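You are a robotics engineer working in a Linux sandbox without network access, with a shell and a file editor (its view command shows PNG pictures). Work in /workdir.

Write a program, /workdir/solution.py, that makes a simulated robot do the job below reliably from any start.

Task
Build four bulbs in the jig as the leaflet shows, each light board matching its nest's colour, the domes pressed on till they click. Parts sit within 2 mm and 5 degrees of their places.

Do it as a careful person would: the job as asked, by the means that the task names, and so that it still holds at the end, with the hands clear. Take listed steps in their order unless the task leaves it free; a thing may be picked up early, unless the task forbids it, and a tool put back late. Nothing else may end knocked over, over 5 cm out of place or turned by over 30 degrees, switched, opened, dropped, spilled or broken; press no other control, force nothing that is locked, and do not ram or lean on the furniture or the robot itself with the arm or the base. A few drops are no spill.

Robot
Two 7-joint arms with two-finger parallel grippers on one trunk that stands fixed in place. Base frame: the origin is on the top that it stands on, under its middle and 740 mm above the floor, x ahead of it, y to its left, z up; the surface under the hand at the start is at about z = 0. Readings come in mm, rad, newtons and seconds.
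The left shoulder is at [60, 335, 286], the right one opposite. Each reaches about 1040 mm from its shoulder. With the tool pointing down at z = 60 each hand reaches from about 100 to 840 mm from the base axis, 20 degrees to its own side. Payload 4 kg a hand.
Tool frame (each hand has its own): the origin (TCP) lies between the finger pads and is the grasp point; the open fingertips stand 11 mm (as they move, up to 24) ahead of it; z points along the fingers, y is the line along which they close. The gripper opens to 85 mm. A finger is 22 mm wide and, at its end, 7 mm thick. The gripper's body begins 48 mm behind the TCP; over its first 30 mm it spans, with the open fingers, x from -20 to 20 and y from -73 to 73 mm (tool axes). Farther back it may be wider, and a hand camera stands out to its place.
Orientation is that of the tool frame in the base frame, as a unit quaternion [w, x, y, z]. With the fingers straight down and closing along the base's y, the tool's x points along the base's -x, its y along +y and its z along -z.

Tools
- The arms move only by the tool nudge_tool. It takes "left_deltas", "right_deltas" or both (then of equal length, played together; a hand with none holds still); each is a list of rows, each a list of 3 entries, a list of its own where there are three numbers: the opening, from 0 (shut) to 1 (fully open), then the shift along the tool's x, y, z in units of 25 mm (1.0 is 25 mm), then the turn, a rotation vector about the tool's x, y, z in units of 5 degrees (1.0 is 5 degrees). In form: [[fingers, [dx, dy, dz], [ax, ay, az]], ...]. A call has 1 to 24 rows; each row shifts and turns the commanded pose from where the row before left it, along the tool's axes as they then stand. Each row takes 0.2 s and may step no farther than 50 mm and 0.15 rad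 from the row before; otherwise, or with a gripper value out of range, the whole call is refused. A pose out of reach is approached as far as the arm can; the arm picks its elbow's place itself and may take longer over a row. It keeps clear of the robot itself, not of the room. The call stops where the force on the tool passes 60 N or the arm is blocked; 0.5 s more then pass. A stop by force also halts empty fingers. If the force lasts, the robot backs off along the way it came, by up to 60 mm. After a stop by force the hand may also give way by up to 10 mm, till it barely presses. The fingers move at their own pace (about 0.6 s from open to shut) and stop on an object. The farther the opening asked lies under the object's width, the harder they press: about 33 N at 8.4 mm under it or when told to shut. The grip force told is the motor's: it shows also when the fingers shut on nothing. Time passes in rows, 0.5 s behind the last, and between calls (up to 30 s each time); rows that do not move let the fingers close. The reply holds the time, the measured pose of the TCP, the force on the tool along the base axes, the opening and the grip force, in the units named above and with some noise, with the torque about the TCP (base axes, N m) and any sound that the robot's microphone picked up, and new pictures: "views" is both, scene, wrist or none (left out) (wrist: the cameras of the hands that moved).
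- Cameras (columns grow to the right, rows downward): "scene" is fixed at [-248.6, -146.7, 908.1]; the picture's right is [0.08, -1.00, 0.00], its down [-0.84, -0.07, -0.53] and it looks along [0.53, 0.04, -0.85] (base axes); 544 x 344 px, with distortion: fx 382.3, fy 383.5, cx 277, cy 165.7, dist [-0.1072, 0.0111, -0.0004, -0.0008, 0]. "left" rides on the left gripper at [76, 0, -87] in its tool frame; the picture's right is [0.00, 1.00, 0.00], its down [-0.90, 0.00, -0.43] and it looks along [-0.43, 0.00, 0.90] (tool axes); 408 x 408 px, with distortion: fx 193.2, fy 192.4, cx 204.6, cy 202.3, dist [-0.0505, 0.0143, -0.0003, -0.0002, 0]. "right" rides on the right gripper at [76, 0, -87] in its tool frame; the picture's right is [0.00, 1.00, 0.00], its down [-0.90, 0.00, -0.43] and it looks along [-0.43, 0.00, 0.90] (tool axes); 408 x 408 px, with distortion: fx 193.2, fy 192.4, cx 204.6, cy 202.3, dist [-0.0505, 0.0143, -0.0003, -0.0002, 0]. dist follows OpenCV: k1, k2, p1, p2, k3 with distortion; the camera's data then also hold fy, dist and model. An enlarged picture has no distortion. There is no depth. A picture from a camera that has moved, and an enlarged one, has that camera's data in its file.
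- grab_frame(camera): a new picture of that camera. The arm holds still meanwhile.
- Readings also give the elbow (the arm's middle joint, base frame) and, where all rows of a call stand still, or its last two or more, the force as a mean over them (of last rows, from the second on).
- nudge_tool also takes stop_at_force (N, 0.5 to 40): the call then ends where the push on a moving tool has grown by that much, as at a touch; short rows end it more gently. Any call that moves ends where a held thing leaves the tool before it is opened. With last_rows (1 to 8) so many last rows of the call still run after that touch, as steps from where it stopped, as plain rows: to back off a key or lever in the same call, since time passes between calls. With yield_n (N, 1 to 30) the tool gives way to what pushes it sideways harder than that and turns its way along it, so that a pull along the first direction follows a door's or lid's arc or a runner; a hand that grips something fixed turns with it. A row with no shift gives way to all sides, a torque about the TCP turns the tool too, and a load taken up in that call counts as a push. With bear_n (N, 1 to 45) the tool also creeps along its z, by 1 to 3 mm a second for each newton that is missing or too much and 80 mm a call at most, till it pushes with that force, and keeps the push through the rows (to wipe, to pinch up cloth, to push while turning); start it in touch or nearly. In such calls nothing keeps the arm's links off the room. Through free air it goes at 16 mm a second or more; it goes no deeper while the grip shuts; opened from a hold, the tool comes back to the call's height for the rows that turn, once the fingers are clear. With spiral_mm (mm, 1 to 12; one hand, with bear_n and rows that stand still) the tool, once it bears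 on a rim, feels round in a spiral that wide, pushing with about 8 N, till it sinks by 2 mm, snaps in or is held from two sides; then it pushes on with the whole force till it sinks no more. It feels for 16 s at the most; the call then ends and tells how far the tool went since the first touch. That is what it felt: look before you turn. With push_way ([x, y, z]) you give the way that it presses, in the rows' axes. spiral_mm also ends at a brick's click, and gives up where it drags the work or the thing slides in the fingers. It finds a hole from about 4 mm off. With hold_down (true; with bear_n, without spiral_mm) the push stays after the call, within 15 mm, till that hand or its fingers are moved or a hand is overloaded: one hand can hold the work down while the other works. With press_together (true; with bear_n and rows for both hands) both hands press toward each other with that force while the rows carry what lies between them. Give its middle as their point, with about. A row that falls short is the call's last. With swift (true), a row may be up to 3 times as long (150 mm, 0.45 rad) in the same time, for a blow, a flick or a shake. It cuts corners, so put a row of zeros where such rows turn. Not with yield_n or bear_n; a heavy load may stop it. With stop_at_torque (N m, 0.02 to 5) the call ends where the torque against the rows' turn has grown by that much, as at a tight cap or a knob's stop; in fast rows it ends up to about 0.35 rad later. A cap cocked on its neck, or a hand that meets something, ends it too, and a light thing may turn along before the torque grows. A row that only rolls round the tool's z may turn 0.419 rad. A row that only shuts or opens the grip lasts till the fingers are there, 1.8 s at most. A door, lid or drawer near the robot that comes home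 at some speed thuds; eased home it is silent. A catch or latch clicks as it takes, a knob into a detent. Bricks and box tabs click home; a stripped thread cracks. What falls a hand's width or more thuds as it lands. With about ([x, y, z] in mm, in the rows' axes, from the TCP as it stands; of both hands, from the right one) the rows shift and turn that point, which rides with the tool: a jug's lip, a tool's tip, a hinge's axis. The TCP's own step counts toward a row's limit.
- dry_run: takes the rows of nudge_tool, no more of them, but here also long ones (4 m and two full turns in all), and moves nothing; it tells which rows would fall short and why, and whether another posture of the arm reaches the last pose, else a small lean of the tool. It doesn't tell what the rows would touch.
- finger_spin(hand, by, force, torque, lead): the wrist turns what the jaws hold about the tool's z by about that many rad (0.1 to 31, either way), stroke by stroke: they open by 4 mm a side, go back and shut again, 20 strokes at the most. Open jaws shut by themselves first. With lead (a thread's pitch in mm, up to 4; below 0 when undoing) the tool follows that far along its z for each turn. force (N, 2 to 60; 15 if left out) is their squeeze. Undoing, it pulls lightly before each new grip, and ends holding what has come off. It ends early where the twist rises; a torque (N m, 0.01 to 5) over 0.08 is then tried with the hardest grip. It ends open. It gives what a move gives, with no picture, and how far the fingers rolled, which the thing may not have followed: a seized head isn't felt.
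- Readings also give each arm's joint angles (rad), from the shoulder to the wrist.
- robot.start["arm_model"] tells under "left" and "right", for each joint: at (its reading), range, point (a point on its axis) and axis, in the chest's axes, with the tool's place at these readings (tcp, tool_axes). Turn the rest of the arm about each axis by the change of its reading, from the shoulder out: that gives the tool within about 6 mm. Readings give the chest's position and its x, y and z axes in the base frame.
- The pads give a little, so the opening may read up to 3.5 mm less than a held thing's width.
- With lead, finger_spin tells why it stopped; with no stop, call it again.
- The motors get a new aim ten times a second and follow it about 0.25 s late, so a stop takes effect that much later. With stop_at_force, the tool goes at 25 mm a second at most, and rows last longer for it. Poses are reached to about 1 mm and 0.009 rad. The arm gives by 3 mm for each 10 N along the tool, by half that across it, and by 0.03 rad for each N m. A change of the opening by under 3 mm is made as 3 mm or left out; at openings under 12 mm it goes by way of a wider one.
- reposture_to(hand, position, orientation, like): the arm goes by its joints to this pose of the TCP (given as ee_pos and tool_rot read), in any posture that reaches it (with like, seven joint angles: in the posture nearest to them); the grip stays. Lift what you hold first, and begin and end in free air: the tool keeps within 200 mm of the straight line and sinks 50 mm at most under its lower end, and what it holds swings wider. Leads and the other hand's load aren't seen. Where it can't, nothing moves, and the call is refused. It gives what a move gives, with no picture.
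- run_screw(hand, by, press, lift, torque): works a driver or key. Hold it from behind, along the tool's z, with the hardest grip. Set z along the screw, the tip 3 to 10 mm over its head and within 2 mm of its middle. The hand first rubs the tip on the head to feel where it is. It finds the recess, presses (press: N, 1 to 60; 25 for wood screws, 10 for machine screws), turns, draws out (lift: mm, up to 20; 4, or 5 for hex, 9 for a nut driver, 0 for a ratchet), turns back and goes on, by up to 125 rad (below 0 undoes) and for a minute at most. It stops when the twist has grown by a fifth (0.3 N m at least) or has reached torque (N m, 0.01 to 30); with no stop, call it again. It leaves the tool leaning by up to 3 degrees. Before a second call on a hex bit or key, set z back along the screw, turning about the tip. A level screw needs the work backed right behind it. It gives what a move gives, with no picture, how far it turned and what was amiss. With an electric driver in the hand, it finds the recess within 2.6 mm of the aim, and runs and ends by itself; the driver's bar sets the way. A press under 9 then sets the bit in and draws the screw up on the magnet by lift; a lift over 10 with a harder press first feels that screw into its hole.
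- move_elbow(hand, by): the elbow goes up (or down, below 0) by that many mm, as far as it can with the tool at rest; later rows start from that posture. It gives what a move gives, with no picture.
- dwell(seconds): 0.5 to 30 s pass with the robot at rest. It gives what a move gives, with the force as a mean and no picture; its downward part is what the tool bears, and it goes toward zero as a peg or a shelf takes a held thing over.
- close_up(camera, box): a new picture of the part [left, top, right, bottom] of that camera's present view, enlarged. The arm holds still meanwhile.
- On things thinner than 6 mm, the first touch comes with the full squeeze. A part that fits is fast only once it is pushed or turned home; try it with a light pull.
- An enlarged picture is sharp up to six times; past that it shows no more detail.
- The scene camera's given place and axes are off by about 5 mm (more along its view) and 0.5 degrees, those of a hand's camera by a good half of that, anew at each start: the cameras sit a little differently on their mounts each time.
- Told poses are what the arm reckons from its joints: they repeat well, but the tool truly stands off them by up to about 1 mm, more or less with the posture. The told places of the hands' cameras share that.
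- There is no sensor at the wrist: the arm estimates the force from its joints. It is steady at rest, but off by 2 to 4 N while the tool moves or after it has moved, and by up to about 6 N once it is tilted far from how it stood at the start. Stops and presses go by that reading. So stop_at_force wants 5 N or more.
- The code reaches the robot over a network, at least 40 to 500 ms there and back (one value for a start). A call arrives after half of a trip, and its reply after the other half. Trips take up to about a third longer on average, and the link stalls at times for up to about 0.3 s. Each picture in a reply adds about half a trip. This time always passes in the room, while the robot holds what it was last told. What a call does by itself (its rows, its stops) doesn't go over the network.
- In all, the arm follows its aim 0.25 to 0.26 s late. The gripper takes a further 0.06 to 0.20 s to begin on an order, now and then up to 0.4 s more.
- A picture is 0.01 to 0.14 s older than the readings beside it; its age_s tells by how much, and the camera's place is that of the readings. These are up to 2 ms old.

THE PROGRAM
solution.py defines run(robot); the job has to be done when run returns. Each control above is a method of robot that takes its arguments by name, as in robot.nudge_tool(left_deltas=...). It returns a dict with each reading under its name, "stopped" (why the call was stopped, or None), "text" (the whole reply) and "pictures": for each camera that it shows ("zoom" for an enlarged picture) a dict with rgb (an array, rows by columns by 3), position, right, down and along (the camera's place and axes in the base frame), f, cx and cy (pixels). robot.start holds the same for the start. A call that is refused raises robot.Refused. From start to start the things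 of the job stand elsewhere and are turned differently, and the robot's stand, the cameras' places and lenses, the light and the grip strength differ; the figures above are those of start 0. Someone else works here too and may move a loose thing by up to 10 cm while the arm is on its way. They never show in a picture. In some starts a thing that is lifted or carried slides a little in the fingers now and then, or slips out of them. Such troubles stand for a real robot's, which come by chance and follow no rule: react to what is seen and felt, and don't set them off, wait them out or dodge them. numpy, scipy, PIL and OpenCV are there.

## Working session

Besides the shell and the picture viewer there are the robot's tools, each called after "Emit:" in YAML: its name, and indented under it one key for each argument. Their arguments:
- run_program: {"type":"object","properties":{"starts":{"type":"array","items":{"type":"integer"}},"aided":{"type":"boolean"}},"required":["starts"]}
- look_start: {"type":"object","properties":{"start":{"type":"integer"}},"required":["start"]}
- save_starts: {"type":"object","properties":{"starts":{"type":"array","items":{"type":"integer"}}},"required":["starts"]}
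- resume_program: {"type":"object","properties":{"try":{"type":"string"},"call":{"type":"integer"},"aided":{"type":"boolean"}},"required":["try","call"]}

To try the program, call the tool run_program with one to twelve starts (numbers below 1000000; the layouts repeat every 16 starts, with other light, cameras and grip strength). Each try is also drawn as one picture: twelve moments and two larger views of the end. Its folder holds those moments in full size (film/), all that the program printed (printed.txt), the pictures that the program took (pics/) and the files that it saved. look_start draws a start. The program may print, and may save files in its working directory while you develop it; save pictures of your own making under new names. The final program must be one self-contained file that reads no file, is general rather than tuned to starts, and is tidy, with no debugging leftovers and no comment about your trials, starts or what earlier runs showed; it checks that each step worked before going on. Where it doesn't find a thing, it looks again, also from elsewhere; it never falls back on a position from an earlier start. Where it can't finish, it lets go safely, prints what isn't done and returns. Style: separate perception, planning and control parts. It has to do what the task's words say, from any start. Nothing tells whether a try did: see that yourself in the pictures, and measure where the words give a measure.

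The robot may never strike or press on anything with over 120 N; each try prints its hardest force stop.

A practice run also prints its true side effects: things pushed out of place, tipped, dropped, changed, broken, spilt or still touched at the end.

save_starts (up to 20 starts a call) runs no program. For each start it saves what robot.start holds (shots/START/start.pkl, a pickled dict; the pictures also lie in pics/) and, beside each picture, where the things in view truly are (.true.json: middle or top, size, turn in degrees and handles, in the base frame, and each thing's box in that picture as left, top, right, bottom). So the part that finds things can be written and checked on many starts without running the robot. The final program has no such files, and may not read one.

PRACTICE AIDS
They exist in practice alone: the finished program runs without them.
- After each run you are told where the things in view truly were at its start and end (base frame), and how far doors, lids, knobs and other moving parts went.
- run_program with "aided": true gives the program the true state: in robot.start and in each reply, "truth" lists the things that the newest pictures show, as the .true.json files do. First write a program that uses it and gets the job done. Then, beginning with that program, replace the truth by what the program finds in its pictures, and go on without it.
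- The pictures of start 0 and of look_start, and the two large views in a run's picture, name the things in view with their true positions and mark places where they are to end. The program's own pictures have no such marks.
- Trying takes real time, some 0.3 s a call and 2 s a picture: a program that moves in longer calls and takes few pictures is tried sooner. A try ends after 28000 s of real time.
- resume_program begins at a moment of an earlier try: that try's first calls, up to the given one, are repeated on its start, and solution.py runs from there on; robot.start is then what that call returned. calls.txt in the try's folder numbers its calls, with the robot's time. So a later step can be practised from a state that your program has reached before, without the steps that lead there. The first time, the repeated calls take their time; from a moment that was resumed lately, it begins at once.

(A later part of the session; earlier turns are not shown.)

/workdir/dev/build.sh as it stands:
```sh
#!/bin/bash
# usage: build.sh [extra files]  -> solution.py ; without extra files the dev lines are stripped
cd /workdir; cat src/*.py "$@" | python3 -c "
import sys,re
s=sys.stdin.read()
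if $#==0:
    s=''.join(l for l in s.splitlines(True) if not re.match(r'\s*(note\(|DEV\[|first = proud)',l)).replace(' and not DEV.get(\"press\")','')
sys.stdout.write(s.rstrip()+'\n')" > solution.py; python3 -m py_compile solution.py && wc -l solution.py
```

```bash
cd /workdir && cat src/c_fit.py && cat dev/z_dev.py dev/z_slip.py dev/rp.py
```

```text
# ======================================================================================
# Perception: pictures, and fitting a shape to their edges
# ======================================================================================

class View:
    """An enlarged (distortion-free) picture, with the camera's told and corrected frames."""
    DIRECTIONS = 12

    def __init__(self, picture, correction=None):
        self.picture = picture
        self.rgb = np.asarray(picture["rgb"])
        self.focal = float(picture["f"])
        self.centre = np.array([picture["cx"], picture["cy"]], float)
        self.told = camera_frame(picture)
        self.camera = self.told @ correction if correction else self.told
        self.cover, self.tint, self.brightness, self.masks = None, None, None, {}
        log = cv2.GaussianBlur(np.log(self.rgb.astype(np.float32) + 12), (0, 0), 0.9)
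        gx, gy = (cv2.Sobel(log, cv2.CV_32F, *d, scale=1 / 8) for d in ((1, 0), (0, 1)))
        self.tensor = np.stack([(gx * gx).mean(2), (gx * gy).mean(2), (gy * gy).mean(2)], 2)
        self.grain = max(0.012, 3 * float(np.sqrt(np.median(self.tensor[..., 0] + self.tensor[..., 2]))))

    def reduced(self, factor):
        """The same view with fewer pixels."""
        size = round(self.rgb.shape[0] * factor)
        factor = size / self.rgb.shape[0]
        cx, cy = (self.centre + 0.5) * factor - 0.5
        rgb = cv2.resize(self.rgb, (size, round(self.rgb.shape[1] * factor)), interpolation=cv2.INTER_AREA)
        view = View({**self.picture, "rgb": rgb, "f": self.focal * factor, "cx": cx, "cy": cy})
        view.camera, view.cover = self.camera, self.cover
        return view

    @cached_property
    def ridges(self):
        """For each direction of edge, how plainly one runs through each pixel, from 0 to 255."""
        maps = np.zeros((self.DIRECTIONS, *self.rgb.shape[:2]), np.uint8)
        for k, angle in enumerate(np.arange(self.DIRECTIONS) * np.pi / self.DIRECTIONS):
            contrast = self.contrast(self.tensor, np.cos(angle), np.sin(angle))
            ridge = cv2.morphologyEx(contrast, cv2.MORPH_TOPHAT, np.ones((9, 9)))
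            maps[k, 1:-1, 1:-1] = (255 * ridge / (cv2.dilate(ridge, np.ones((3, 3))) + self.grain))[1:-1, 1:-1]
        return maps

    @staticmethod
    def contrast(tensor, nx, ny):
        """The contrast of an edge with the normal (nx, ny)."""
        across = tensor[..., 0] * nx * nx + 2 * tensor[..., 1] * nx * ny + tensor[..., 2] * ny * ny
        along = tensor[..., 0] + tensor[..., 2] - across
        return np.maximum(np.sqrt(np.maximum(across, 0)) - np.sqrt(np.maximum(along, 0)), 0).astype(np.float32)

    def strength(self, contrast):
        """How plain an edge of this contrast is, from 0 to 1."""
        return contrast / (contrast + self.grain)

    def project(self, points):
        local = self.camera.local(points)
        return self.centre + self.focal * local[..., :2] / np.maximum(local[..., 2:], 1e-6)

    def ray(self, pixels):
        plane = (np.asarray(pixels, float) - self.centre) / self.focal
        return np.concatenate([plane, np.ones_like(plane[..., :1])], -1) @ self.camera.rot.T

    def on_level(self, pixels, height):
        ray = self.ray(pixels)
        return self.camera.pos + ray * (height - self.camera.pos[2]) / np.minimum(ray[..., 2:], -1e-6)

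    def inside(self, pixels, margin=2):
        return ((pixels >= margin) & (pixels < np.array(self.rgb.shape[1::-1]) - 1 - margin)).all(-1)

    def sample(self, image, pixels):
        grid = np.atleast_2d(pixels.astype(np.float32)).reshape(-1, pixels.shape[-2], 2)
        values = cv2.remap(image, grid, None, cv2.INTER_LINEAR, borderMode=cv2.BORDER_REPLICATE)
        return values.reshape(pixels.shape[:-1] + image.shape[2:])

    def lookup(self, image, pixels):
        """The image's nearest values; those of its border for pixels outside."""
        at = np.clip(pixels + 0.5, 0, np.array(image.shape[1::-1]) - 1).astype(int)
        return image[at[..., 1], at[..., 0]]

    def scale_at(self, point):
        """Pixels per mm."""
        return self.focal / self.camera.local(point)[2]


def camera_frame(picture):
    axes = np.array([picture[k] for k in ("right", "down", "along")], float).T
    return Pose(np.array(picture["position"], float), Rotation.from_matrix(axes).as_matrix())


@dataclass
class Outline:
    """Where a shape's edges should lie in a view."""
    points: np.ndarray
    pixels: np.ndarray
    normals: np.ndarray


@dataclass
class Fit:
    """A shape's pose, the share of its edges that were found, and those edges."""
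    pose: Pose
    support: float
    found: Outline = None


def outline_in(view, shape, pose, hidden=None, spacing=1.5):
    points, directions = shape.edges(pose.local(view.camera.pos), spacing)
    points, directions = pose.apply(points), directions @ pose.rot.T
    pixels = view.project(points)
    tangent = unit(view.project(points + 0.1 * directions) - pixels)
    keep = view.inside(pixels)
    if hidden:
        keep &= ~hidden(points)
    return Outline(points[keep], pixels[keep], tangent[keep, ::-1] * [1, -1])


def edge_scores(view, outline, shifts):
    """The mean edge strength along an outline, for each shift of it in the picture."""
    direction = bearing(outline.normals.T)
    bins = np.round(direction * view.DIRECTIONS / np.pi).astype(int) % view.DIRECTIONS
    at = np.round(outline.pixels + shifts[:, None]).astype(int)
    rows, cols = at[..., 1].clip(0, view.rgb.shape[0] - 1), at[..., 0].clip(0, view.rgb.shape[1] - 1)
    return view.ridges[bins, rows, cols].mean(1) / 255


def slide_to_edges(view, shape, pose, moves, reach, hidden):
    """Searches up to reach mm around pose for the shift that lays the outline on most edges."""
    middle = pose.apply(0.7 * shape.height * UP)
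    scale = view.scale_at(middle)
    outline = outline_in(view, shape, pose, hidden, spacing=max(3.0, 2 / scale))
    if len(outline.points) < 8:
        return pose, 0.0
    steps = np.arange(-reach * scale, reach * scale + 0.01, 1.5 if scale > 2 else 1.0)
    shifts = grid(steps, steps)
    scores = edge_scores(view, outline, shifts)
    slope = (view.project(middle + moves) - view.project(middle)).T
    return pose.shifted(np.linalg.pinv(slope) @ shifts[scores.argmax()] @ moves), float(scores.max())


def nearest_edges(view, outline, reach):
    """For each outline point: the offset along its normal to the best edge near by, and its strength."""
    steps = np.arange(-reach - 0.5, reach + 0.51, 0.5)
    tensor = view.sample(view.tensor, outline.pixels[:, None] + steps[:, None] * outline.normals[:, None])
    profile = view.strength(view.contrast(tensor, outline.normals[:, :1], outline.normals[:, 1:]))
    profile = cv2.GaussianBlur(profile, (5, 1), 1.0, borderType=cv2.BORDER_REPLICATE)
    before, here, after = profile[:, :-2], profile[:, 1:-1], profile[:, 2:]
    peaks = np.where((here >= before) & (here > after), here, 0)
    best = (peaks * np.exp(-(steps[1:-1] / reach) ** 2)).argmax(1)
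    a, b, c = (v[np.arange(len(best)), best] for v in (before, here, after))
    fraction = np.clip(0.5 * (a - c) / np.minimum(a - 2 * b + c, -1e-6), -0.5, 0.5)
    return steps[1:-1][best] + 0.5 * fraction, peaks[np.arange(len(best)), best]


def fit_shape(view, shape, pose, moves, turns=(), reach=0.0, hidden=None):
    """Moves a shape along the directions moves, and about the axes turns, onto the picture's edges."""
    moves, turns = np.array(moves, float), np.array(turns, float).reshape(-1, 3)
    if reach:
        pose, _ = slide_to_edges(view, shape, pose, moves, reach, hidden)
    scale = view.scale_at(pose.pos)
    for window in (4.0, 4.0, 3.0, 2.5, 2.0, 2.0):
        outline = outline_in(view, shape, pose, hidden, spacing=max(1.2, 1.5 / scale))
        if len(outline.points) < 12:
            return Fit(pose, 0.0)
        offset, strength = nearest_edges(view, outline, max(1.5, window * min(1.0, scale / 4)))
        pivot = outline.points.mean(0)
        motions = [m + 0 * outline.points for m in moves]
        motions += [np.cross(t, outline.points - pivot) / shape.radius for t in turns]
        slope = np.stack([((view.project(outline.points + 0.1 * m) - outline.pixels) * outline.normals).sum(1)
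                          for m in motions], 1) / 0.1
        step = np.zeros(len(motions))
        for _ in range(4):
            weight = strength ** 2 / (1 + ((offset - slope @ step) / (0.3 * window)) ** 2)
            step = np.linalg.solve((slope.T * weight) @ slope + 0.02 * scale ** 2 * np.eye(len(step)),
                                   (slope.T * weight) @ offset)
        rot = turn(step[len(moves):] @ turns / shape.radius)
        pose = Pose(pivot + rot @ (pose.pos - pivot) + step[:len(moves)] @ moves, rot @ pose.rot)
    good = (strength > 0.3) & (np.abs(offset - slope @ step) < max(0.8, shape.blur * scale))
    found = outline.pixels + offset[:, None] * outline.normals
    return Fit(pose, float(good.mean()), Outline(outline.points[good], found[good], outline.normals[good]))




DEV = {}
cv2.setNumThreads(1)
np.set_printoptions(precision=1, suppress=True, linewidth=200)
import time as _time, resource as _res
_T0 = _time.time()


def note(*a):
    job = DEV.get("job")
    line = f"{job.arms[0].readings['clock']:.0f} " + " ".join(str(x) for x in a) if job else ""
    with open("log.txt", "a") as f:
        f.write(line + "\n")
    if job and ("SETBACK" in line or "NO CARRY" in line or a[0] == "end"):
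        print(line, f"[real {_time.time() - _T0:.0f}" + (f" cpu {_time.process_time():.0f} MB {_res.getrusage(0).ru_maxrss // 1024}]" if a[0] == "end" else "]"))


import pickle as _pickle
_picture = Arm.picture
_count = [0]


def _logged_picture(self, box):
    view = _picture(self, box)
    _count[0] += 1
    pack = lambda p: p and (p.pos.copy(), p.rot.copy())
    part = lambda p: p and (p.kind, pack(p.pose), p.colour, p.score)
    b = DEV["job"].bench
    with open("views.pkl", "ab") as f:
        _pickle.dump(dict(n=_count[0], clock=self.readings["clock"], side=self.side, tool=pack(self.pose), width=self.width,
                          correction=pack(self.correction), tint=self.tint, load=part(self.load), told=pack(view.told),
                          parts=[part(p) for p in b.parts], top=b.top, truth=self.readings.get('truth'), tumbled=set(b.tumbled),
                          fixed={n: pack(getattr(b, n)) for n in ("leaflet", "wall", "jig", "tray")},
                          nests=[(pack(n.pose), n.colour, [part(p) for p in n.holds.values()]) for n in b.nests]), f)
    note(f"  pic {_count[0]}")
    return view


Arm.picture = _logged_picture


_swing = Arm.swing
_rng = []


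def _slippy_swing(self, joints, pose=None, splits=2):
    if not _rng:
        _rng.append(np.random.default_rng(int(abs(self.lens["cx"]) * 1e4)))
    rng = _rng[0]
    if self.load and splits == 2 and rng.random() < P_SLIP and DEV.setdefault("slips", 0) < 4:
        DEV["slips"] += 1
        u = rng.uniform(0.1, 1.0)
        _swing(self, self.joints + u * (joints - self.joints), None, 1)
        row = lambda w: [w / 85, [0, 0, 0], [0, 0, 0]]
        held = self.held
        note("SETBACK INJECT", held.kind, held.middle, f"u {u:.2f} jig", DEV["job"].bench.jig.local(held.middle))
        self.call("nudge_tool", **{f"{self.side}_deltas": [row(self.load.hold.width + 6), row(self.load.hold.width + 6), row(self.opening)]})
        return _swing(self, joints, pose, 1)
    return _swing(self, joints, pose, splits)


Arm.swing = _slippy_swing
P_SLIP = 0.15
exec(open('/workdir/dev/util.py').read())
def recs(run):
    d=glob.glob(f'/workdir/runs/{run.split("_")[0]}_start{run.split("_")[1]}')[0]; out=[]
    fs=sorted(glob.glob(d+'/pics/*zoom.png'),key=lambda s:int(s.split('/')[-1].split('_')[0]))
    with open(d+'/views.pkl','rb') as f:
        while True:
            try: r=pickle.load(f)
            except EOFError: break
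            if r['n']<=len(fs): r['file']=fs[r['n']-1]; out.append(r)
    log=open(d+'/log.txt').read().split('\n')
    for r in out:
        i=[k for k,l in enumerate(log) if l.endswith(f'  pic {r["n"]}')][0]; r['next']=log[i+1]; r['prev']=log[i-1]
    return out
def P_(p): return p and Pose(*p)
def Pt(p): return p and Part(p[0],P_(p[1]),p[2],p[3])
def scene(r):
    v=View(load(r['file']),P_(r['correction'])); tool=P_(r['tool']); v.cover=hand_cover(v,tool,r['width'])
    if r['tint'] is not None: sort_colours(v,r['tint'])
    b=Bench([(60,335),(60,-335)],top=r['top'],**{n:P_(p) for n,p in r['fixed'].items()})
    b.parts=[Pt(p) for p in r['parts']]; b.nests=[Nest(P_(p),c,{h[0]:Pt(h) for h in hs}) for p,c,hs in r['nests']]
    b.tumbled=r.get('tumbled',set())
    return v,b,tool,Pt(r['load'])
def survey_of(run):
    R=recs(run); q=[q for q in R if q['side']=='right' and q['correction']][0]; late=[r for r in R if r['nests']][0]
    S=[dict(r,correction=q['correction'],tint=q['tint'],fixed=late['fixed'],nests=late['nests'],top=late['top']) for r in R[:8]]
    return S,R
def all_runs(pat='0[12][0-9]_*'):
    return [d.split('/')[-1].replace('start','') for d in sorted(glob.glob('/workdir/runs/'+pat)) if glob.glob(d+'/views.pkl')]
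NAMES={'bulb housing':('housing',None),'lamp driver':('driver',None),'heat sink':('sink',None),'orange light board':('board','orange'),'blue light board':('board','blue'),'bulb dome':('dome',None)}
```

```bash
cd /workdir && dev/build.sh dev/z_dev.py
```

```text
2378 solution.py
```

Emit:
run_program:
  starts: [126,128,129,130,131,132,133,134,135,136,137,138]

```text
start 126: the program ran to its end; ended at 816 s after 407 calls; force stops 0; side effects: none; picture: runs/033_start126/film.png
truly, at the start (base frame, mm): bulb housing middle [397.0, -86.0, 19.0], turned -28.0 degrees; lamp driver middle [288.0, -195.0, 20.0], turned -152.0 degrees; heat sink middle [329.0, -479.0, 7.0], turned 69.0 degrees; orange light board middle [354.0, -334.0, 7.0], turned 113.0 degrees; bulb housing middle [217.0, -75.0, 31.0], turned -60.0 degrees; lamp driver middle [298.0, -43.0, 20.0], turned 6.0 degrees; heat sink middle [544.0, -366.0, 7.0], turned -88.0 degrees; orange light board middle [638.0, -320.0, 7.0], turned 57.0 degrees; bulb housing middle [288.0, 209.0, 31.0], turned 132.0 degrees; lamp driver middle [239.0, -164.0, 20.0], turned 149.0 degrees; heat sink middle [480.0, -181.0, 7.0], turned -149.0 degrees; blue light board middle [487.0, -451.0, 7.0], turned 144.0 degrees; bulb housing middle [59.0, -156.0, 31.0], turned 118.0 degrees; heat sink middle [279.0, -267.0, 7.0], turned 45.0 degrees; blue light board middle [548.0, -264.0, 7.0], turned 148.0 degrees; bulb dome middle [376.0, -621.0, 22.0], turned 86.0 degrees
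truly, at the end (base frame, mm): bulb housing middle [458.0, -263.0, 41.0], turned 58.0 degrees; orange light board middle [345.0, -151.0, 84.0], turned 173.0 degrees; bulb housing middle [345.0, -150.0, 41.0], turned -75.0 degrees; lamp driver middle [345.0, -150.0, 44.0], turned -10.0 degrees; heat sink middle [345.0, -151.0, 73.0], turned -88.0 degrees; orange light board middle [289.0, -94.0, 84.0], turned 57.0 degrees; bulb housing middle [401.0, -207.0, 41.0], turned 42.0 degrees; heat sink middle [289.0, -94.0, 73.0], turned -149.0 degrees; blue light board middle [459.0, -263.0, 84.0], turned 158.0 degrees; bulb housing middle [289.0, -93.0, 41.0], turned 147.0 degrees; blue light board middle [401.0, -206.0, 84.0], turned 147.0 degrees; bulb dome middle [401.0, -207.0, 88.0], turned 102.0 degrees; bulb dome middle [458.0, -263.0, 88.0], turned 125.0 degrees; bulb dome middle [289.0, -93.0, 88.0], turned -52.0 degrees; bulb dome middle [345.0, -150.0, 88.0], turned -24.0 degrees
816 end [5, 5, 5, 5] [real 1058 cpu 121 MB 326]
Four bulbs are built.

start 128: the program ran to its end; ended at 843 s after 414 calls; force stops 0; side effects: none; picture: runs/033_start128/film.png
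truly, at the start (base frame, mm): bulb housing middle [363.0, 26.0, 19.0], turned -38.0 degrees; lamp driver middle [145.0, -168.0, 20.0], turned -166.0 degrees; heat sink middle [207.0, -242.0, 7.0], turned 104.0 degrees; orange light board middle [543.0, -331.0, 7.0], turned 112.0 degrees; bulb housing middle [243.0, -34.0, 31.0], turned 42.0 degrees; lamp driver middle [84.0, -119.0, 20.0], turned 6.0 degrees; heat sink middle [275.0, -285.0, 7.0], turned -92.0 degrees; orange light board middle [591.0, -409.0, 7.0], turned -157.0 degrees; bulb housing middle [73.0, 154.0, 31.0], turned 31.0 degrees; lamp driver middle [209.0, -81.0, 20.0], turned 100.0 degrees; heat sink middle [386.0, -325.0, 7.0], turned -152.0 degrees; blue light board middle [304.0, -454.0, 7.0], turned -91.0 degrees; bulb housing middle [312.0, 179.0, 31.0], turned -57.0 degrees; lamp driver middle [333.0, 116.0, 20.0], turned 39.0 degrees; heat sink middle [552.0, -470.0, 7.0], turned -141.0 degrees; blue light board middle [442.0, -400.0, 7.0], turned -29.0 degrees
truly, at the end (base frame, mm): bulb housing middle [493.0, -228.0, 41.0], turned 5.0 degrees; heat sink middle [324.0, -58.0, 73.0], turned 149.0 degrees; orange light board middle [381.0, -115.0, 84.0], turned 172.0 degrees; bulb housing middle [324.0, -58.0, 41.0], turned 27.0 degrees; orange light board middle [323.0, -58.0, 84.0], turned -67.0 degrees; bulb housing middle [380.0, -114.0, 41.0], turned -28.0 degrees; lamp driver middle [436.0, -171.0, 44.0], turned 88.0 degrees; bulb housing middle [437.0, -171.0, 41.0], turned -132.0 degrees; lamp driver middle [493.0, -228.0, 44.0], turned -5.0 degrees; bulb dome middle [380.0, -114.0, 88.0], turned 49.0 degrees; bulb dome middle [493.0, -228.0, 88.0], turned 179.0 degrees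; bulb dome middle [437.0, -171.0, 88.0], turned -132.0 degrees; bulb dome middle [324.0, -58.0, 88.0], turned -74.0 degrees
843 end [5, 5, 5, 5] [real 1095 cpu 125 MB 351]
Four bulbs are built.

start 129: the program ran to its end; ended at 860 s after 433 calls; force stops 0; side effects: none; picture: runs/033_start129/film.png
truly, at the start (base frame, mm): bulb housing middle [138.0, -246.0, 31.0], turned -35.0 degrees; heat sink middle [323.0, 182.0, 7.0], turned -110.0 degrees; orange light board middle [584.0, -226.0, 7.0], turned -175.0 degrees; bulb housing middle [427.0, -69.0, 19.0], turned -80.0 degrees; lamp driver middle [272.0, -179.0, 20.0], turned 123.0 degrees; heat sink middle [111.0, -26.0, 7.0], turned -63.0 degrees; orange light board middle [795.0, -320.0, 7.0], turned 109.0 degrees; bulb housing middle [158.0, 178.0, 18.0], turned -164.0 degrees; lamp driver middle [188.0, -109.0, 20.0], turned 53.0 degrees; heat sink middle [348.0, -198.0, 7.0], turned -29.0 degrees; blue light board middle [247.0, -344.0, 7.0], turned 178.0 degrees; bulb housing middle [376.0, 67.0, 31.0], turned -22.0 degrees; lamp driver middle [279.0, -252.0, 20.0], turned -165.0 degrees; heat sink middle [365.0, -367.0, 7.0], turned 22.0 degrees; blue light board middle [545.0, -174.0, 7.0], turned -135.0 degrees; bulb dome middle [591.0, -498.0, 22.0], turned 27.0 degrees
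truly, at the end (base frame, mm): bulb housing middle [324.0, -58.0, 41.0], turned -35.0 degrees; heat sink middle [437.0, -171.0, 73.0], turned 176.0 degrees; orange light board middle [381.0, -113.0, 84.0], turned -175.0 degrees; bulb housing middle [437.0, -171.0, 41.0], turned -17.0 degrees; lamp driver middle [494.0, -228.0, 44.0], turned 123.0 degrees; bulb housing middle [494.0, -228.0, 41.0], turned 93.0 degrees; heat sink middle [381.0, -114.0, 73.0], turned -29.0 degrees; bulb housing middle [380.0, -115.0, 41.0], turned -51.0 degrees; lamp driver middle [437.0, -172.0, 44.0], turned -130.0 degrees; blue light board middle [494.0, -229.0, 84.0], turned -135.0 degrees; bulb dome middle [437.0, -171.0, 88.0], turned 42.0 degrees; bulb dome middle [380.0, -115.0, 88.0], turned 129.0 degrees; bulb dome middle [324.0, -58.0, 88.0], turned 34.0 degrees; bulb dome middle [494.0, -228.0, 88.0], turned 82.0 degrees
860 end [5, 5, 5, 5] [real 1067 cpu 126 MB 322]
Four bulbs are built.

start 130: the program ran to its end; ended at 847 s after 397 calls; force stops 0; side effects: none; picture: runs/033_start130/film.png
truly, at the start (base frame, mm): bulb housing middle [380.0, 261.0, 31.0], turned -56.0 degrees; lamp driver middle [246.0, -30.0, 20.0], turned 63.0 degrees; heat sink middle [201.0, -315.0, 7.0], turned -42.0 degrees; orange light board middle [676.0, -371.0, 7.0], turned -169.0 degrees; bulb housing middle [436.0, -88.0, 31.0], turned -114.0 degrees; lamp driver middle [73.0, -51.0, 20.0], turned 162.0 degrees; heat sink middle [245.0, -170.0, 7.0], turned -62.0 degrees; orange light board middle [394.0, -347.0, 7.0], turned -96.0 degrees; bulb housing middle [298.0, 6.0, 31.0], turned -23.0 degrees; lamp driver middle [286.0, -134.0, 20.0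], turned -12.0 degrees; heat sink middle [128.0, -217.0, 7.0], turned -150.0 degrees; blue light board middle [738.0, -494.0, 7.0], turned 32.0 degrees; bulb housing middle [192.0, 263.0, 31.0], turned -101.0 degrees; lamp driver middle [497.0, -155.0, 20.0], turned 59.0 degrees; heat sink middle [295.0, -290.0, 7.0], turned -107.0 degrees; blue light board middle [651.0, -540.0, 7.0], turned -42.0 degrees
truly, at the end (base frame, mm): bulb housing middle [494.0, -228.0, 41.0], turned -102.0 degrees; lamp driver middle [381.0, -115.0, 44.0], turned 53.0 degrees; orange light board middle [324.0, -58.0, 84.0], turned -94.0 degrees; bulb housing middle [437.0, -171.0, 41.0], turned -129.0 degrees; heat sink middle [324.0, -58.0, 73.0], turned -47.0 degrees; bulb housing middle [324.0, -58.0, 41.0], turned -43.0 degrees; lamp driver middle [437.0, -172.0, 44.0], turned -45.0 degrees; bulb housing middle [380.0, -115.0, 41.0], turned -111.0 degrees; lamp driver middle [493.0, -228.0, 44.0], turned 53.0 degrees; bulb dome middle [381.0, -115.0, 88.0], turned -118.0 degrees; bulb dome middle [494.0, -228.0, 88.0], turned 30.0 degrees; bulb dome middle [437.0, -171.0, 88.0], turned -153.0 degrees; bulb dome middle [324.0, -58.0, 88.0], turned -129.0 degrees
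846 end [5, 5, 5, 5] [real 1029 cpu 106 MB 322]
Four bulbs are built.

start 131: the program ran to its end; ended at 710 s after 385 calls; force stops 0; side effects: none; picture: runs/033_start131/film.png
truly, at the start (base frame, mm): bulb housing middle [314.0, 14.0, 31.0], turned 151.0 degrees; lamp driver middle [136.0, -94.0, 20.0], turned 119.0 degrees; heat sink middle [391.0, -331.0, 7.0], turned 141.0 degrees; orange light board middle [449.0, -109.0, 7.0], turned 155.0 degrees; bulb housing middle [105.0, 10.0, 31.0], turned -51.0 degrees; lamp driver middle [305.0, -203.0, 20.0], turned 164.0 degrees; heat sink middle [579.0, -268.0, 7.0], turned -26.0 degrees; orange light board middle [211.0, -277.0, 7.0], turned -73.0 degrees; bulb housing middle [225.0, -164.0, 31.0], turned 163.0 degrees; lamp driver middle [339.0, -248.0, 20.0], turned 170.0 degrees; heat sink middle [147.0, -231.0, 7.0], turned 165.0 degrees; blue light board middle [553.0, -351.0, 7.0], turned 148.0 degrees; bulb housing middle [32.0, 114.0, 31.0], turned -28.0 degrees; lamp driver middle [317.0, -140.0, 20.0], turned 78.0 degrees; heat sink middle [520.0, -301.0, 7.0], turned 57.0 degrees; blue light board middle [706.0, -452.0, 7.0], turned 53.0 degrees
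truly, at the end (base frame, mm): bulb housing middle [380.0, -115.0, 41.0], turned 122.0 degrees; heat sink middle [437.0, -171.0, 73.0], turned 156.0 degrees; orange light board middle [324.0, -57.0, 84.0], turned 155.0 degrees; bulb housing middle [494.0, -228.0, 41.0], turned -44.0 degrees; lamp driver middle [380.0, -115.0, 44.0], turned 178.0 degrees; heat sink middle [381.0, -114.0, 73.0], turned 19.0 degrees; bulb housing middle [324.0, -58.0, 41.0], turned 163.0 degrees; lamp driver middle [437.0, -172.0, 44.0], turned 174.0 degrees; blue light board middle [494.0, -227.0, 84.0], turned 163.0 degrees; bulb housing middle [437.0, -171.0, 41.0], turned -104.0 degrees; lamp driver middle [324.0, -57.0, 44.0], turned 96.0 degrees; heat sink middle [494.0, -228.0, 73.0], turned 71.0 degrees; blue light board middle [437.0, -171.0, 84.0], turned 38.0 degrees; bulb dome middle [494.0, -228.0, 88.0], turned -74.0 degrees; bulb dome middle [380.0, -115.0, 88.0], turned -63.0 degrees; bulb dome middle [437.0, -171.0, 88.0], turned 162.0 degrees
710 end [5, 5, 5, 5] [real 921 cpu 94 MB 325]
Four bulbs are built.

start 132: the program ran to its end; ended at 962 s after 449 calls; force stops 0; side effects: none; picture: runs/033_start132/film.png
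truly, at the start (base frame, mm): bulb housing middle [183.0, -193.0, 31.0], turned 147.0 degrees; lamp driver middle [78.0, -117.0, 20.0], turned -140.0 degrees; heat sink middle [270.0, -212.0, 7.0], turned 172.0 degrees; orange light board middle [610.0, -340.0, 7.0], turned 114.0 degrees; bulb housing middle [243.0, -19.0, 21.0], turned 30.0 degrees; lamp driver middle [120.0, 200.0, 20.0], turned -118.0 degrees; heat sink middle [213.0, -115.0, 7.0], turned -57.0 degrees; orange light board middle [548.0, -536.0, 7.0], turned 60.0 degrees; bulb housing middle [363.0, 197.0, 31.0], turned -76.0 degrees; lamp driver middle [159.0, -30.0, 20.0], turned 78.0 degrees; heat sink middle [316.0, -295.0, 7.0], turned 4.0 degrees; blue light board middle [685.0, -370.0, 7.0], turned 30.0 degrees; bulb housing middle [287.0, 274.0, 31.0], turned 158.0 degrees; lamp driver middle [338.0, -194.0, 20.0], turned -22.0 degrees; heat sink middle [525.0, -448.0, 7.0], turned 147.0 degrees; blue light board middle [730.0, -229.0, 7.0], turned -7.0 degrees
truly, at the end (base frame, mm): bulb housing middle [324.0, -58.0, 41.0], turned 178.0 degrees; heat sink middle [381.0, -114.0, 73.0], turned -174.0 degrees; orange light board middle [381.0, -114.0, 84.0], turned 114.0 degrees; bulb housing middle [380.0, -114.0, 41.0], turned 31.0 degrees; heat sink middle [324.0, -59.0, 73.0], turned -116.0 degrees; bulb housing middle [437.0, -171.0, 41.0], turned -91.0 degrees; lamp driver middle [380.0, -114.0, 44.0], turned 69.0 degrees; heat sink middle [437.0, -171.0, 73.0], turned 4.0 degrees; blue light board middle [494.0, -228.0, 84.0], turned 76.0 degrees; bulb housing middle [493.0, -228.0, 41.0], turned 54.0 degrees; lamp driver middle [437.0, -171.0, 44.0], turned -14.0 degrees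; bulb dome middle [437.0, -171.0, 88.0], turned -103.0 degrees; bulb dome middle [493.0, -228.0, 88.0], turned -27.0 degrees; bulb dome middle [324.0, -58.0, 88.0], turned -67.0 degrees; bulb dome middle [380.0, -114.0, 88.0], turned -106.0 degrees
244 SETBACK the housing isn't where it was [real 436]
281 SETBACK the housing isn't where it was [real 489]
305 SETBACK the housing isn't where it was [real 523]
962 end [5, 5, 5, 5] [real 1250 cpu 184 MB 323]
Four bulbs are built.

start 133: the program ran to its end; ended at 862 s after 396 calls; force stops 0; side effects: none; picture: runs/033_start133/film.png
truly, at the start (base frame, mm): bulb housing middle [147.0, 89.0, 37.0], turned -43.0 degrees; lamp driver middle [208.0, -125.0, 20.0], turned -53.0 degrees; heat sink middle [316.0, -236.0, 7.0], turned -174.0 degrees; orange light board middle [535.0, -314.0, 7.0], turned -42.0 degrees; bulb housing middle [387.0, -37.0, 31.0], turned -83.0 degrees; lamp driver middle [388.0, -221.0, 20.0], turned -75.0 degrees; heat sink middle [157.0, -64.0, 7.0], turned -6.0 degrees; orange light board middle [581.0, -234.0, 7.0], turned -139.0 degrees; bulb housing middle [278.0, 154.0, 31.0], turned -55.0 degrees; heat sink middle [208.0, -224.0, 7.0], turned -11.0 degrees; blue light board middle [726.0, -217.0, 7.0], turned 148.0 degrees; bulb housing middle [317.0, 51.0, 31.0], turned 135.0 degrees; lamp driver middle [54.0, 54.0, 20.0], turned -146.0 degrees; heat sink middle [493.0, -430.0, 7.0], turned 109.0 degrees; blue light board middle [217.0, -343.0, 7.0], turned 109.0 degrees; bulb dome middle [458.0, -108.0, 22.0], turned 96.0 degrees
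truly, at the end (base frame, mm): bulb housing middle [324.0, -58.0, 41.0], turned -43.0 degrees; lamp driver middle [380.0, -114.0, 44.0], turned -78.0 degrees; heat sink middle [437.0, -171.0, 73.0], turned -173.0 degrees; orange light board middle [379.0, -114.0, 84.0], turned -42.0 degrees; bulb housing middle [493.0, -228.0, 41.0], turned -127.0 degrees; lamp driver middle [436.0, -171.0, 44.0], turned -71.0 degrees; orange light board middle [324.0, -59.0, 84.0], turned -79.0 degrees; bulb housing middle [380.0, -115.0, 41.0], turned -71.0 degrees; heat sink middle [380.0, -115.0, 73.0], turned 19.0 degrees; blue light board middle [493.0, -228.0, 84.0], turned 164.0 degrees; bulb housing middle [437.0, -171.0, 41.0], turned 105.0 degrees; bulb dome middle [437.0, -171.0, 88.0], turned 96.0 degrees; bulb dome middle [493.0, -228.0, 88.0], turned 21.0 degrees; bulb dome middle [380.0, -115.0, 88.0], turned 42.0 degrees; bulb dome middle [324.0, -58.0, 88.0], turned -12.0 degrees
862 end [5, 5, 5, 5] [real 1006 cpu 94 MB 355]
Four bulbs are built.

start 134: the program ran to its end; ended at 951 s after 400 calls; force stops 0; side effects: none; picture: runs/033_start134/film.png
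truly, at the start (base frame, mm): bulb housing middle [228.0, -158.0, 31.0], turned 143.0 degrees; lamp driver middle [152.0, -15.0, 20.0], turned 37.0 degrees; heat sink middle [482.0, -139.0, 7.0], turned -79.0 degrees; orange light board middle [758.0, -327.0, 7.0], turned 148.0 degrees; bulb housing middle [322.0, 20.0, 18.0], turned 150.0 degrees; lamp driver middle [248.0, -49.0, 20.0], turned -102.0 degrees; heat sink middle [290.0, -228.0, 7.0], turned 50.0 degrees; orange light board middle [535.0, -187.0, 7.0], turned 46.0 degrees; bulb housing middle [80.0, 151.0, 31.0], turned 144.0 degrees; lamp driver middle [391.0, 206.0, 20.0], turned 71.0 degrees; heat sink middle [276.0, -416.0, 7.0], turned -26.0 degrees; blue light board middle [702.0, -248.0, 7.0], turned -138.0 degrees; bulb housing middle [385.0, -222.0, 31.0], turned 19.0 degrees; lamp driver middle [439.0, -267.0, 20.0], turned 34.0 degrees; heat sink middle [448.0, -365.0, 7.0], turned -115.0 degrees; blue light board middle [619.0, -476.0, 7.0], turned -172.0 degrees
truly, at the end (base frame, mm): bulb housing middle [493.0, -228.0, 41.0], turned 113.0 degrees; heat sink middle [324.0, -58.0, 73.0], turned -49.0 degrees; orange light board middle [324.0, -58.0, 84.0], turned 118.0 degrees; bulb housing middle [381.0, -115.0, 41.0], turned 134.0 degrees; heat sink middle [380.0, -114.0, 73.0], turned 65.0 degrees; orange light board middle [381.0, -115.0, 84.0], turned 71.0 degrees; bulb housing middle [324.0, -58.0, 41.0], turned 68.0 degrees; lamp driver middle [437.0, -172.0, 44.0], turned 17.0 degrees; blue light board middle [437.0, -171.0, 84.0], turned -78.0 degrees; bulb housing middle [437.0, -171.0, 41.0], turned 19.0 degrees; lamp driver middle [494.0, -228.0, 44.0], turned 31.0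 degrees; heat sink middle [493.0, -228.0, 73.0], turned -114.0 degrees; bulb dome middle [493.0, -228.0, 88.0], turned 90.0 degrees; bulb dome middle [324.0, -58.0, 88.0], turned 61.0 degrees; bulb dome middle [437.0, -171.0, 88.0], turned -161.0 degrees; bulb dome middle [381.0, -115.0, 88.0], turned 42.0 degrees
951 end [5, 5, 5, 5] [real 1122 cpu 110 MB 328]
Four bulbs are built.

start 135: the program ran to its end; ended at 771 s after 398 calls; force stops 0; side effects: none; picture: runs/033_start135/film.png
truly, at the start (base frame, mm): bulb housing middle [359.0, 204.0, 31.0], turned 101.0 degrees; lamp driver middle [6.0, 99.0, 20.0], turned 58.0 degrees; heat sink middle [136.0, -19.0, 7.0], turned -21.0 degrees; orange light board middle [735.0, -210.0, 7.0], turned -39.0 degrees; bulb housing middle [274.0, 12.0, 31.0], turned 104.0 degrees; lamp driver middle [167.0, -179.0, 20.0], turned -54.0 degrees; heat sink middle [613.0, -310.0, 7.0], turned -86.0 degrees; orange light board middle [531.0, -409.0, 7.0], turned -119.0 degrees; bulb housing middle [357.0, -26.0, 31.0], turned 72.0 degrees; lamp driver middle [209.0, -193.0, 20.0], turned 124.0 degrees; heat sink middle [247.0, -308.0, 7.0], turned 78.0 degrees; blue light board middle [719.0, -422.0, 7.0], turned -169.0 degrees; bulb housing middle [260.0, -127.0, 31.0], turned 17.0 degrees; lamp driver middle [89.0, 179.0, 20.0], turned -169.0 degrees; heat sink middle [560.0, -201.0, 7.0], turned -106.0 degrees; blue light board middle [615.0, -395.0, 7.0], turned 49.0 degrees
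truly, at the end (base frame, mm): bulb housing middle [493.0, -228.0, 41.0], turned 86.0 degrees; heat sink middle [324.0, -58.0, 73.0], turned -51.0 degrees; bulb housing middle [324.0, -58.0, 41.0], turned 91.0 degrees; heat sink middle [493.0, -228.0, 73.0], turned -86.0 degrees; bulb housing middle [381.0, -114.0, 41.0], turned 58.0 degrees; blue light board middle [493.0, -227.0, 84.0], turned -94.0 degrees; bulb housing middle [437.0, -171.0, 41.0], turned 8.0 degrees; heat sink middle [381.0, -115.0, 73.0], turned -105.0 degrees; bulb dome middle [381.0, -115.0, 88.0], turned -130.0 degrees; bulb dome middle [493.0, -228.0, 88.0], turned -4.0 degrees; bulb dome middle [437.0, -171.0, 88.0], turned -59.0 degrees; bulb dome middle [324.0, -58.0, 88.0], turned -32.0 degrees
771 end [5, 5, 5, 5] [real 930 cpu 89 MB 362]
Four bulbs are built.

start 136: the program ran to its end; ended at 838 s after 425 calls; force stops 0; side effects: none; picture: runs/033_start136/film.png
truly, at the start (base frame, mm): bulb housing middle [269.0, -175.0, 31.0], turned 136.0 degrees; lamp driver middle [58.0, 87.0, 20.0], turned -105.0 degrees; heat sink middle [328.0, 26.0, 7.0], turned -125.0 degrees; orange light board middle [493.0, -157.0, 7.0], turned -136.0 degrees; bulb housing middle [142.0, 190.0, 31.0], turned 130.0 degrees; lamp driver middle [281.0, -6.0, 20.0], turned -47.0 degrees; heat sink middle [134.0, -80.0, 7.0], turned 176.0 degrees; orange light board middle [221.0, -334.0, 7.0], turned -62.0 degrees; bulb housing middle [347.0, 220.0, 31.0], turned 2.0 degrees; lamp driver middle [485.0, -86.0, 20.0], turned -101.0 degrees; heat sink middle [497.0, -363.0, 7.0], turned 125.0 degrees; blue light board middle [663.0, -254.0, 7.0], turned 103.0 degrees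; bulb housing middle [272.0, 88.0, 37.0], turned 66.0 degrees; lamp driver middle [152.0, -293.0, 20.0], turned 159.0 degrees; heat sink middle [499.0, -474.0, 7.0], turned -17.0 degrees; blue light board middle [665.0, -520.0, 7.0], turned -85.0 degrees
truly, at the end (base frame, mm): bulb housing middle [437.0, -171.0, 41.0], turned 135.0 degrees; heat sink middle [324.0, -58.0, 73.0], turned -132.0 degrees; orange light board middle [325.0, -59.0, 84.0], turned -91.0 degrees; bulb housing middle [381.0, -114.0, 41.0], turned 130.0 degrees; lamp driver middle [323.0, -58.0, 44.0], turned -46.0 degrees; bulb housing middle [493.0, -228.0, 41.0], turned -73.0 degrees; lamp driver middle [436.0, -171.0, 44.0], turned -101.0 degrees; blue light board middle [437.0, -172.0, 84.0], turned 103.0 degrees; bulb housing middle [324.0, -58.0, 41.0], turned 52.0 degrees; bulb dome middle [437.0, -171.0, 88.0], turned -179.0 degrees; bulb dome middle [381.0, -114.0, 88.0], turned 26.0 degrees; bulb dome middle [493.0, -228.0, 88.0], turned -163.0 degrees; bulb dome middle [324.0, -58.0, 88.0], turned 64.0 degrees
774 SETBACK the dome doesn't go into its seat [real 968]
838 end [5, 5, 5, 5] [real 1049 cpu 105 MB 326]
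Four bulbs are built.

start 137: the program ran to its end; ended at 893 s after 400 calls; force stops 0; side effects: none; picture: runs/033_start137/film.png
truly, at the start (base frame, mm): bulb housing middle [81.0, 146.0, 31.0], turned 123.0 degrees; lamp driver middle [130.0, -215.0, 20.0], turned -17.0 degrees; heat sink middle [255.0, -403.0, 7.0], turned -112.0 degrees; orange light board middle [590.0, -289.0, 7.0], turned 44.0 degrees; bulb housing middle [220.0, -118.0, 31.0], turned -129.0 degrees; lamp driver middle [27.0, -134.0, 20.0], turned 176.0 degrees; heat sink middle [514.0, -164.0, 7.0], turned -48.0 degrees; orange light board middle [478.0, -580.0, 7.0], turned -149.0 degrees; bulb housing middle [345.0, 229.0, 31.0], turned 15.0 degrees; lamp driver middle [371.0, -197.0, 20.0], turned 143.0 degrees; heat sink middle [504.0, -497.0, 7.0], turned 169.0 degrees; blue light board middle [580.0, -422.0, 7.0], turned -91.0 degrees; bulb housing middle [393.0, -46.0, 18.0], turned -137.0 degrees; lamp driver middle [78.0, -56.0, 20.0], turned 21.0 degrees; heat sink middle [269.0, -283.0, 7.0], turned -132.0 degrees; blue light board middle [759.0, -324.0, 7.0], turned 177.0 degrees
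truly, at the end (base frame, mm): bulb housing middle [380.0, -115.0, 41.0], turned 47.0 degrees; orange light board middle [380.0, -115.0, 84.0], turned 74.0 degrees; bulb housing middle [324.0, -58.0, 41.0], turned -144.0 degrees; heat sink middle [324.0, -58.0, 73.0], turned -33.0 degrees; bulb housing middle [437.0, -171.0, 41.0], turned 15.0 degrees; lamp driver middle [437.0, -171.0, 44.0], turned 148.0 degrees; bulb housing middle [494.0, -228.0, 41.0], turned 105.0 degrees; blue light board middle [437.0, -172.0, 84.0], turned 133.0 degrees; bulb dome middle [380.0, -115.0, 88.0], turned 25.0 degrees; bulb dome middle [324.0, -58.0, 88.0], turned -142.0 degrees; bulb dome middle [494.0, -228.0, 88.0], turned 146.0 degrees; bulb dome middle [437.0, -171.0, 88.0], turned -107.0 degrees
893 end [5, 5, 5, 5] [real 1071 cpu 105 MB 328]
Four bulbs are built.

start 138: the program ran to its end; ended at 783 s after 408 calls; force stops 0; side effects: none; picture: runs/033_start138/film.png
truly, at the start (base frame, mm): bulb housing middle [190.0, 27.0, 37.0], turned -66.0 degrees; lamp driver middle [395.0, 253.0, 20.0], turned 12.0 degrees; heat sink middle [312.0, -364.0, 7.0], turned 76.0 degrees; orange light board middle [438.0, -335.0, 7.0], turned 64.0 degrees; bulb housing middle [213.0, -88.0, 31.0], turned -44.0 degrees; lamp driver middle [60.0, -61.0, 20.0], turned 78.0 degrees; heat sink middle [401.0, -273.0, 7.0], turned 139.0 degrees; orange light board middle [602.0, -271.0, 7.0], turned 38.0 degrees; bulb housing middle [132.0, 194.0, 31.0], turned -55.0 degrees; lamp driver middle [277.0, -7.0, 20.0], turned -102.0 degrees; heat sink middle [136.0, -150.0, 7.0], turned 95.0 degrees; blue light board middle [781.0, -455.0, 7.0], turned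 -55.0 degrees; bulb housing middle [371.0, -42.0, 31.0], turned 169.0 degrees; lamp driver middle [160.0, -247.0, 20.0], turned -77.0 degrees; heat sink middle [349.0, -223.0, 7.0], turned -107.0 degrees; blue light board middle [711.0, -257.0, 7.0], turned -88.0 degrees
truly, at the end (base frame, mm): bulb housing middle [324.0, -58.0, 41.0], turned -95.0 degrees; orange light board middle [380.0, -114.0, 84.0], turned 124.0 degrees; bulb housing middle [437.0, -171.0, 41.0], turned -104.0 degrees; heat sink middle [436.0, -171.0, 73.0], turned 138.0 degrees; orange light board middle [324.0, -58.0, 84.0], turned 38.0 degrees; bulb housing middle [493.0, -228.0, 41.0], turned -55.0 degrees; lamp driver middle [381.0, -115.0, 44.0], turned -127.0 degrees; blue light board middle [493.0, -228.0, 84.0], turned -85.0 degrees; bulb housing middle [380.0, -115.0, 41.0], turned 153.0 degrees; heat sink middle [381.0, -114.0, 73.0], turned -107.0 degrees; blue light board middle [437.0, -171.0, 84.0], turned -19.0 degrees; bulb dome middle [493.0, -228.0, 88.0], turned -142.0 degrees; bulb dome middle [437.0, -171.0, 88.0], turned -14.0 degrees; bulb dome middle [380.0, -115.0, 88.0], turned -149.0 degrees; bulb dome middle [324.0, -58.0, 88.0], turned 34.0 degrees
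562 SETBACK the board isn't in the right hand; the opening is 5.6 mm [real 736]
783 end [5, 5, 5, 5] [real 975 cpu 99 MB 330]
Four bulbs are built.
```

```bash
cd /workdir && echo == 132 && awk '$1>=90 && $1<=400' runs/033_start132/log.txt | cut -c1-330 && echo == 136 && awk '$1>=735' runs/033_start136/log.txt | cut -c1-250
```

```text
== 132
94   pic 13
99   pic 14
99 calib left (array([-1.3,  0.3, -0.3]), array([-0.1,  0.4, -0. ])) 0.22971638908635422 [323.2 -58.7  10. ] [ 494.3 -227.    10. ]
99 housing [ 183.5 -193.    31. ] tilt 0 left 0 cost 0.6 lean 0 slant 0
109   pic 15
109   seen [-0.9  0.3  0. ] score 0.58
117   grasped width 51.6 force 31 lag [-0.5  0.5 -0.1]
123   pic 16
123   held FREE [-0.5  0.  -0.3] tilt [-0.4  0.5 -0. ] sup 0.66 level 0.65
123   seat [-0.3  0.3  0. ] sup 0.84 n 197
130   down end [0.  0.1 0.4] F [-0.8 -0.4  4.7]
132   pic 17
132   placed True [-0.8  0.2  0. ] sup 0.81
132 housing [287.7 273.8  31. ] tilt 0 right 3 cost 0.6 lean 0 slant 0
153   pic 18
153   seen [ 0.3 -0.5  0. ] score 0.51
163   grasped width 51.2 force 31 lag [ 0.3 -0.1 -0.1]
176   pic 19
176   held FREE [0.6 0.1 0.1] tilt [-0.2  0.4 -0. ] sup 0.72 level 0.66
176   seat [-0.5 -0.3  0. ] sup 0.83 n 192
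183   down end [ 0.6 -0.2 -0.1] F [-1.3 -3.1  3. ]
185   pic 20
185   placed True [-0.1 -0.2  0. ] sup 0.78
185 housing [364.  197.4  31. ] tilt 0 right 2 cost 0.7 lean 0 slant 0
200   pic 21
200   seen [-0.2  0.2  0. ] score 0.56
207   grasped width 51.6 force 31 lag [ 0.9 -0.1  0.8]
216   pic 22
216   held FREE [-0.1  0.5 -0.5] tilt [ 0.3  0.7 -0. ] sup 0.71 level 0.64
216   seat [0.6 0.3 0. ] sup 0.91 n 212
223   down end [ 0.2 -0.1  0.5] F [-2.3 -0.6  2.3]
226   pic 23
226   placed True [0.5 0.2 0. ] sup 0.79
226 housing [244.6 -19.6  18.9] tilt 74 right 1 cost 11.3 lean 26 slant 0
244   pic 24
244 SETBACK the housing isn't where it was
262   pic 25
262 look round [244.6 -19.6  18.9] ['driver [ 339.2 -194.4   19.5] 0 0.72', 'driver [  78.1 -118.4   19.5] 0 0.64', 'sink [ 213.5 -116.3    6.8] 0 0.63', 'driver [159.  -30.8  19.5] 0 0.58', 'sink [ 272.2 -213.4    6.8] 0 0.55', 'housing [244.  -19.8  18.9] 74 0.45']
262 housing [244.  -19.8  18.9] tilt 74 left None cost 10.2 lean 14 slant 0
281   pic 26
281 SETBACK the housing isn't where it was
287   pic 27
287 look round [244.  -19.8  18.9] ['driver [158.5 -30.2  19.5] 0 0.77', 'driver [ 339.2 -194.4   19.5] 0 0.72', 'driver [  78.1 -118.4   19.5] 0 0.64', 'sink [ 213.5 -115.7    6.8] 0 0.61', 'sink [ 272.2 -213.4    6.8] 0 0.55', 'housing [242.7 -19.6  21.8] 63 0.36']
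287 housing [242.7 -19.6  21.8] tilt 63 right 1 cost 4.8 lean 39 slant 0
305   pic 28
305 SETBACK the housing isn't where it was
313   pic 29
313 look round [242.7 -19.6  21.8] ['driver [ 339.2 -194.4   19.5] 0 0.72', 'driver [159.2 -29.8  19.5] 0 0.62', 'sink [ 271.8 -211.1    6.8] 0 0.47', 'sink [ 215.  -114.4    6.8] 0 0.44', 'driver [  79.  -118.3   19.5] 0 0.41', 'housing [244.5 -19.5  21.8] 63 0.33']
327   snatch housing [244.5 -19.5  21.8] right [237.1 -13.4  31.2] cost 0.9
334   snatched width 48.4 [ 1.1 -1.1  1. ]
336   aside [ 361.1 -372.    32.2] lean 17 rest 63 cost 11.7
375   pic 30
375 look round [ 360.  -380.5   21.8] ['dome [ 393.2 -475.6   22.3] 0 0.78', 'driver [ 338.7 -194.2   19.5] 0 0.63', 'sink [ 528.1 -447.5    6.8] 0 0.56', 'dome [ 483.6 -341.1   22.3] 0 0.50', 'sink [ 316.1 -295.6    6.9] 0 0.48', 'sink [ 271.8 -211.1    6.8] 0 0.47', 'housing [ 364.6 -379.2   18.9] 74 0.45']
375 housing [ 364.6 -379.2   18.9] tilt 74 right 1 cost 4.4 lean 38 slant 0
392   pic 31
392   seen [-0.4 -0.5  0. ] score 0.52
== 136
   dome  [ 420.1 -304.6   22.3] 0 0.76 
   dome  [ 604.1 -405.    22.3] 0 0.72 
   board orange [ 222.5 -335.     6.4] 0 0.67 
   board blue [ 666.4 -521.5    6.4] 0 0.62 
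   dome  [ 343.9 -438.5   22.3] 0 0.60 
   driver  [283.4  -8.2  19.5] 0 0.57 
   sink  [ 501.4 -364.5    6.8] 0 0.56 
   dome  [ 417.9 -518.8   22.3] 0 0.56 
   board orange [ 495.2 -158.7    6.5] 0 0.56 
   driver  [486.7 -87.1  19.5] 0 0.56 
   driver  [ 152.9 -294.3   19.5] 0 0.55 
   sink  [137.2 -82.1   6.8] 0 0.55 
   driver  [60.5 86.7 19.5] 0 0.53 
   sink  [ 503.1 -473.9    6.8] 0 0.52 
   housing  [273.6  88.3  37. ] 0 0.51 
   housing  [348.4 220.5  31. ] 0 0.49 
   board blue [ 664.5 -255.     6.4] 0 0.45 
   sink  [327.1  25.3   6.9] 0 0.45 
   housing  [143.8 189.7  31. ] 0 0.44 
   housing  [ 270.4 -175.6   31. ] 0 0.42
736   press dome first 1.6 last 0.3 clicked True push 18
737 dome [ 417.9 -518.8   22.3] tilt 0 right 0 cost 0.5 lean 0 slant 0
743   pic 65
743   seen [-1.1  2.4  0. ] score 0.75
750   grasped width 52.1 force 20 lag [ 0.1  0.4 -0. ]
760   pic 66
760   held FREE [ 0.1  1.5 -2. ] tilt [0. 0. 0.] sup 0.63 level 0.59
760   seat [ 0.6 -1.1  0. ] sup 0.53 n 83
764   down end [0.8 1.  4.4] F [-0.1  0.2  2.4]
765   pic 67
765   held FREE [-0.2 -0.2 -0. ] tilt [0. 0. 0.] sup 0.63 level 0.63
765   seat [ 0.5 -1.1  0. ] sup 0.53 n 87
768   down end [0.4 0.7 4.2] F [ 0.5 -0.3  1.1]
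770   pic 68
770   held FREE [0.2 0.3 0.3] tilt [ 0. -2. -0.] sup 0.70 level 0.63
770   seat [ 1.1 -1.5  0. ] sup 0.59 n 89
774   down end [ 0.7 -0.1  4. ] F [ 0.8 -0.1  1.5]
774 SETBACK the dome doesn't go into its seat
775   aside [ 380.  -338.4   24.6] lean 2 rest 0 cost 0.4
792 dome [ 380.4 -340.4   22.2] tilt 0 right 0 cost 0.2 lean 0 slant 0
794   pic 69
794   seen [0.5 1.8 0. ] score 0.72
803   grasped width 51.5 force 25 lag [-0.4  0.3  0.6]
812   pic 70
812   held FREE [-1.5  0.9 -5. ] tilt [0. 0. 0.] sup 0.70 level 0.40
812   seat [ 1.  -1.7  0. ] sup 0.47 n 116
816   down end [0.2 0.6 2.9] F [-0.2 -1.3  7.5]
830   press dome first 1.8 last -0.0 clicked True push 23
838 end [5, 5, 5, 5]
```

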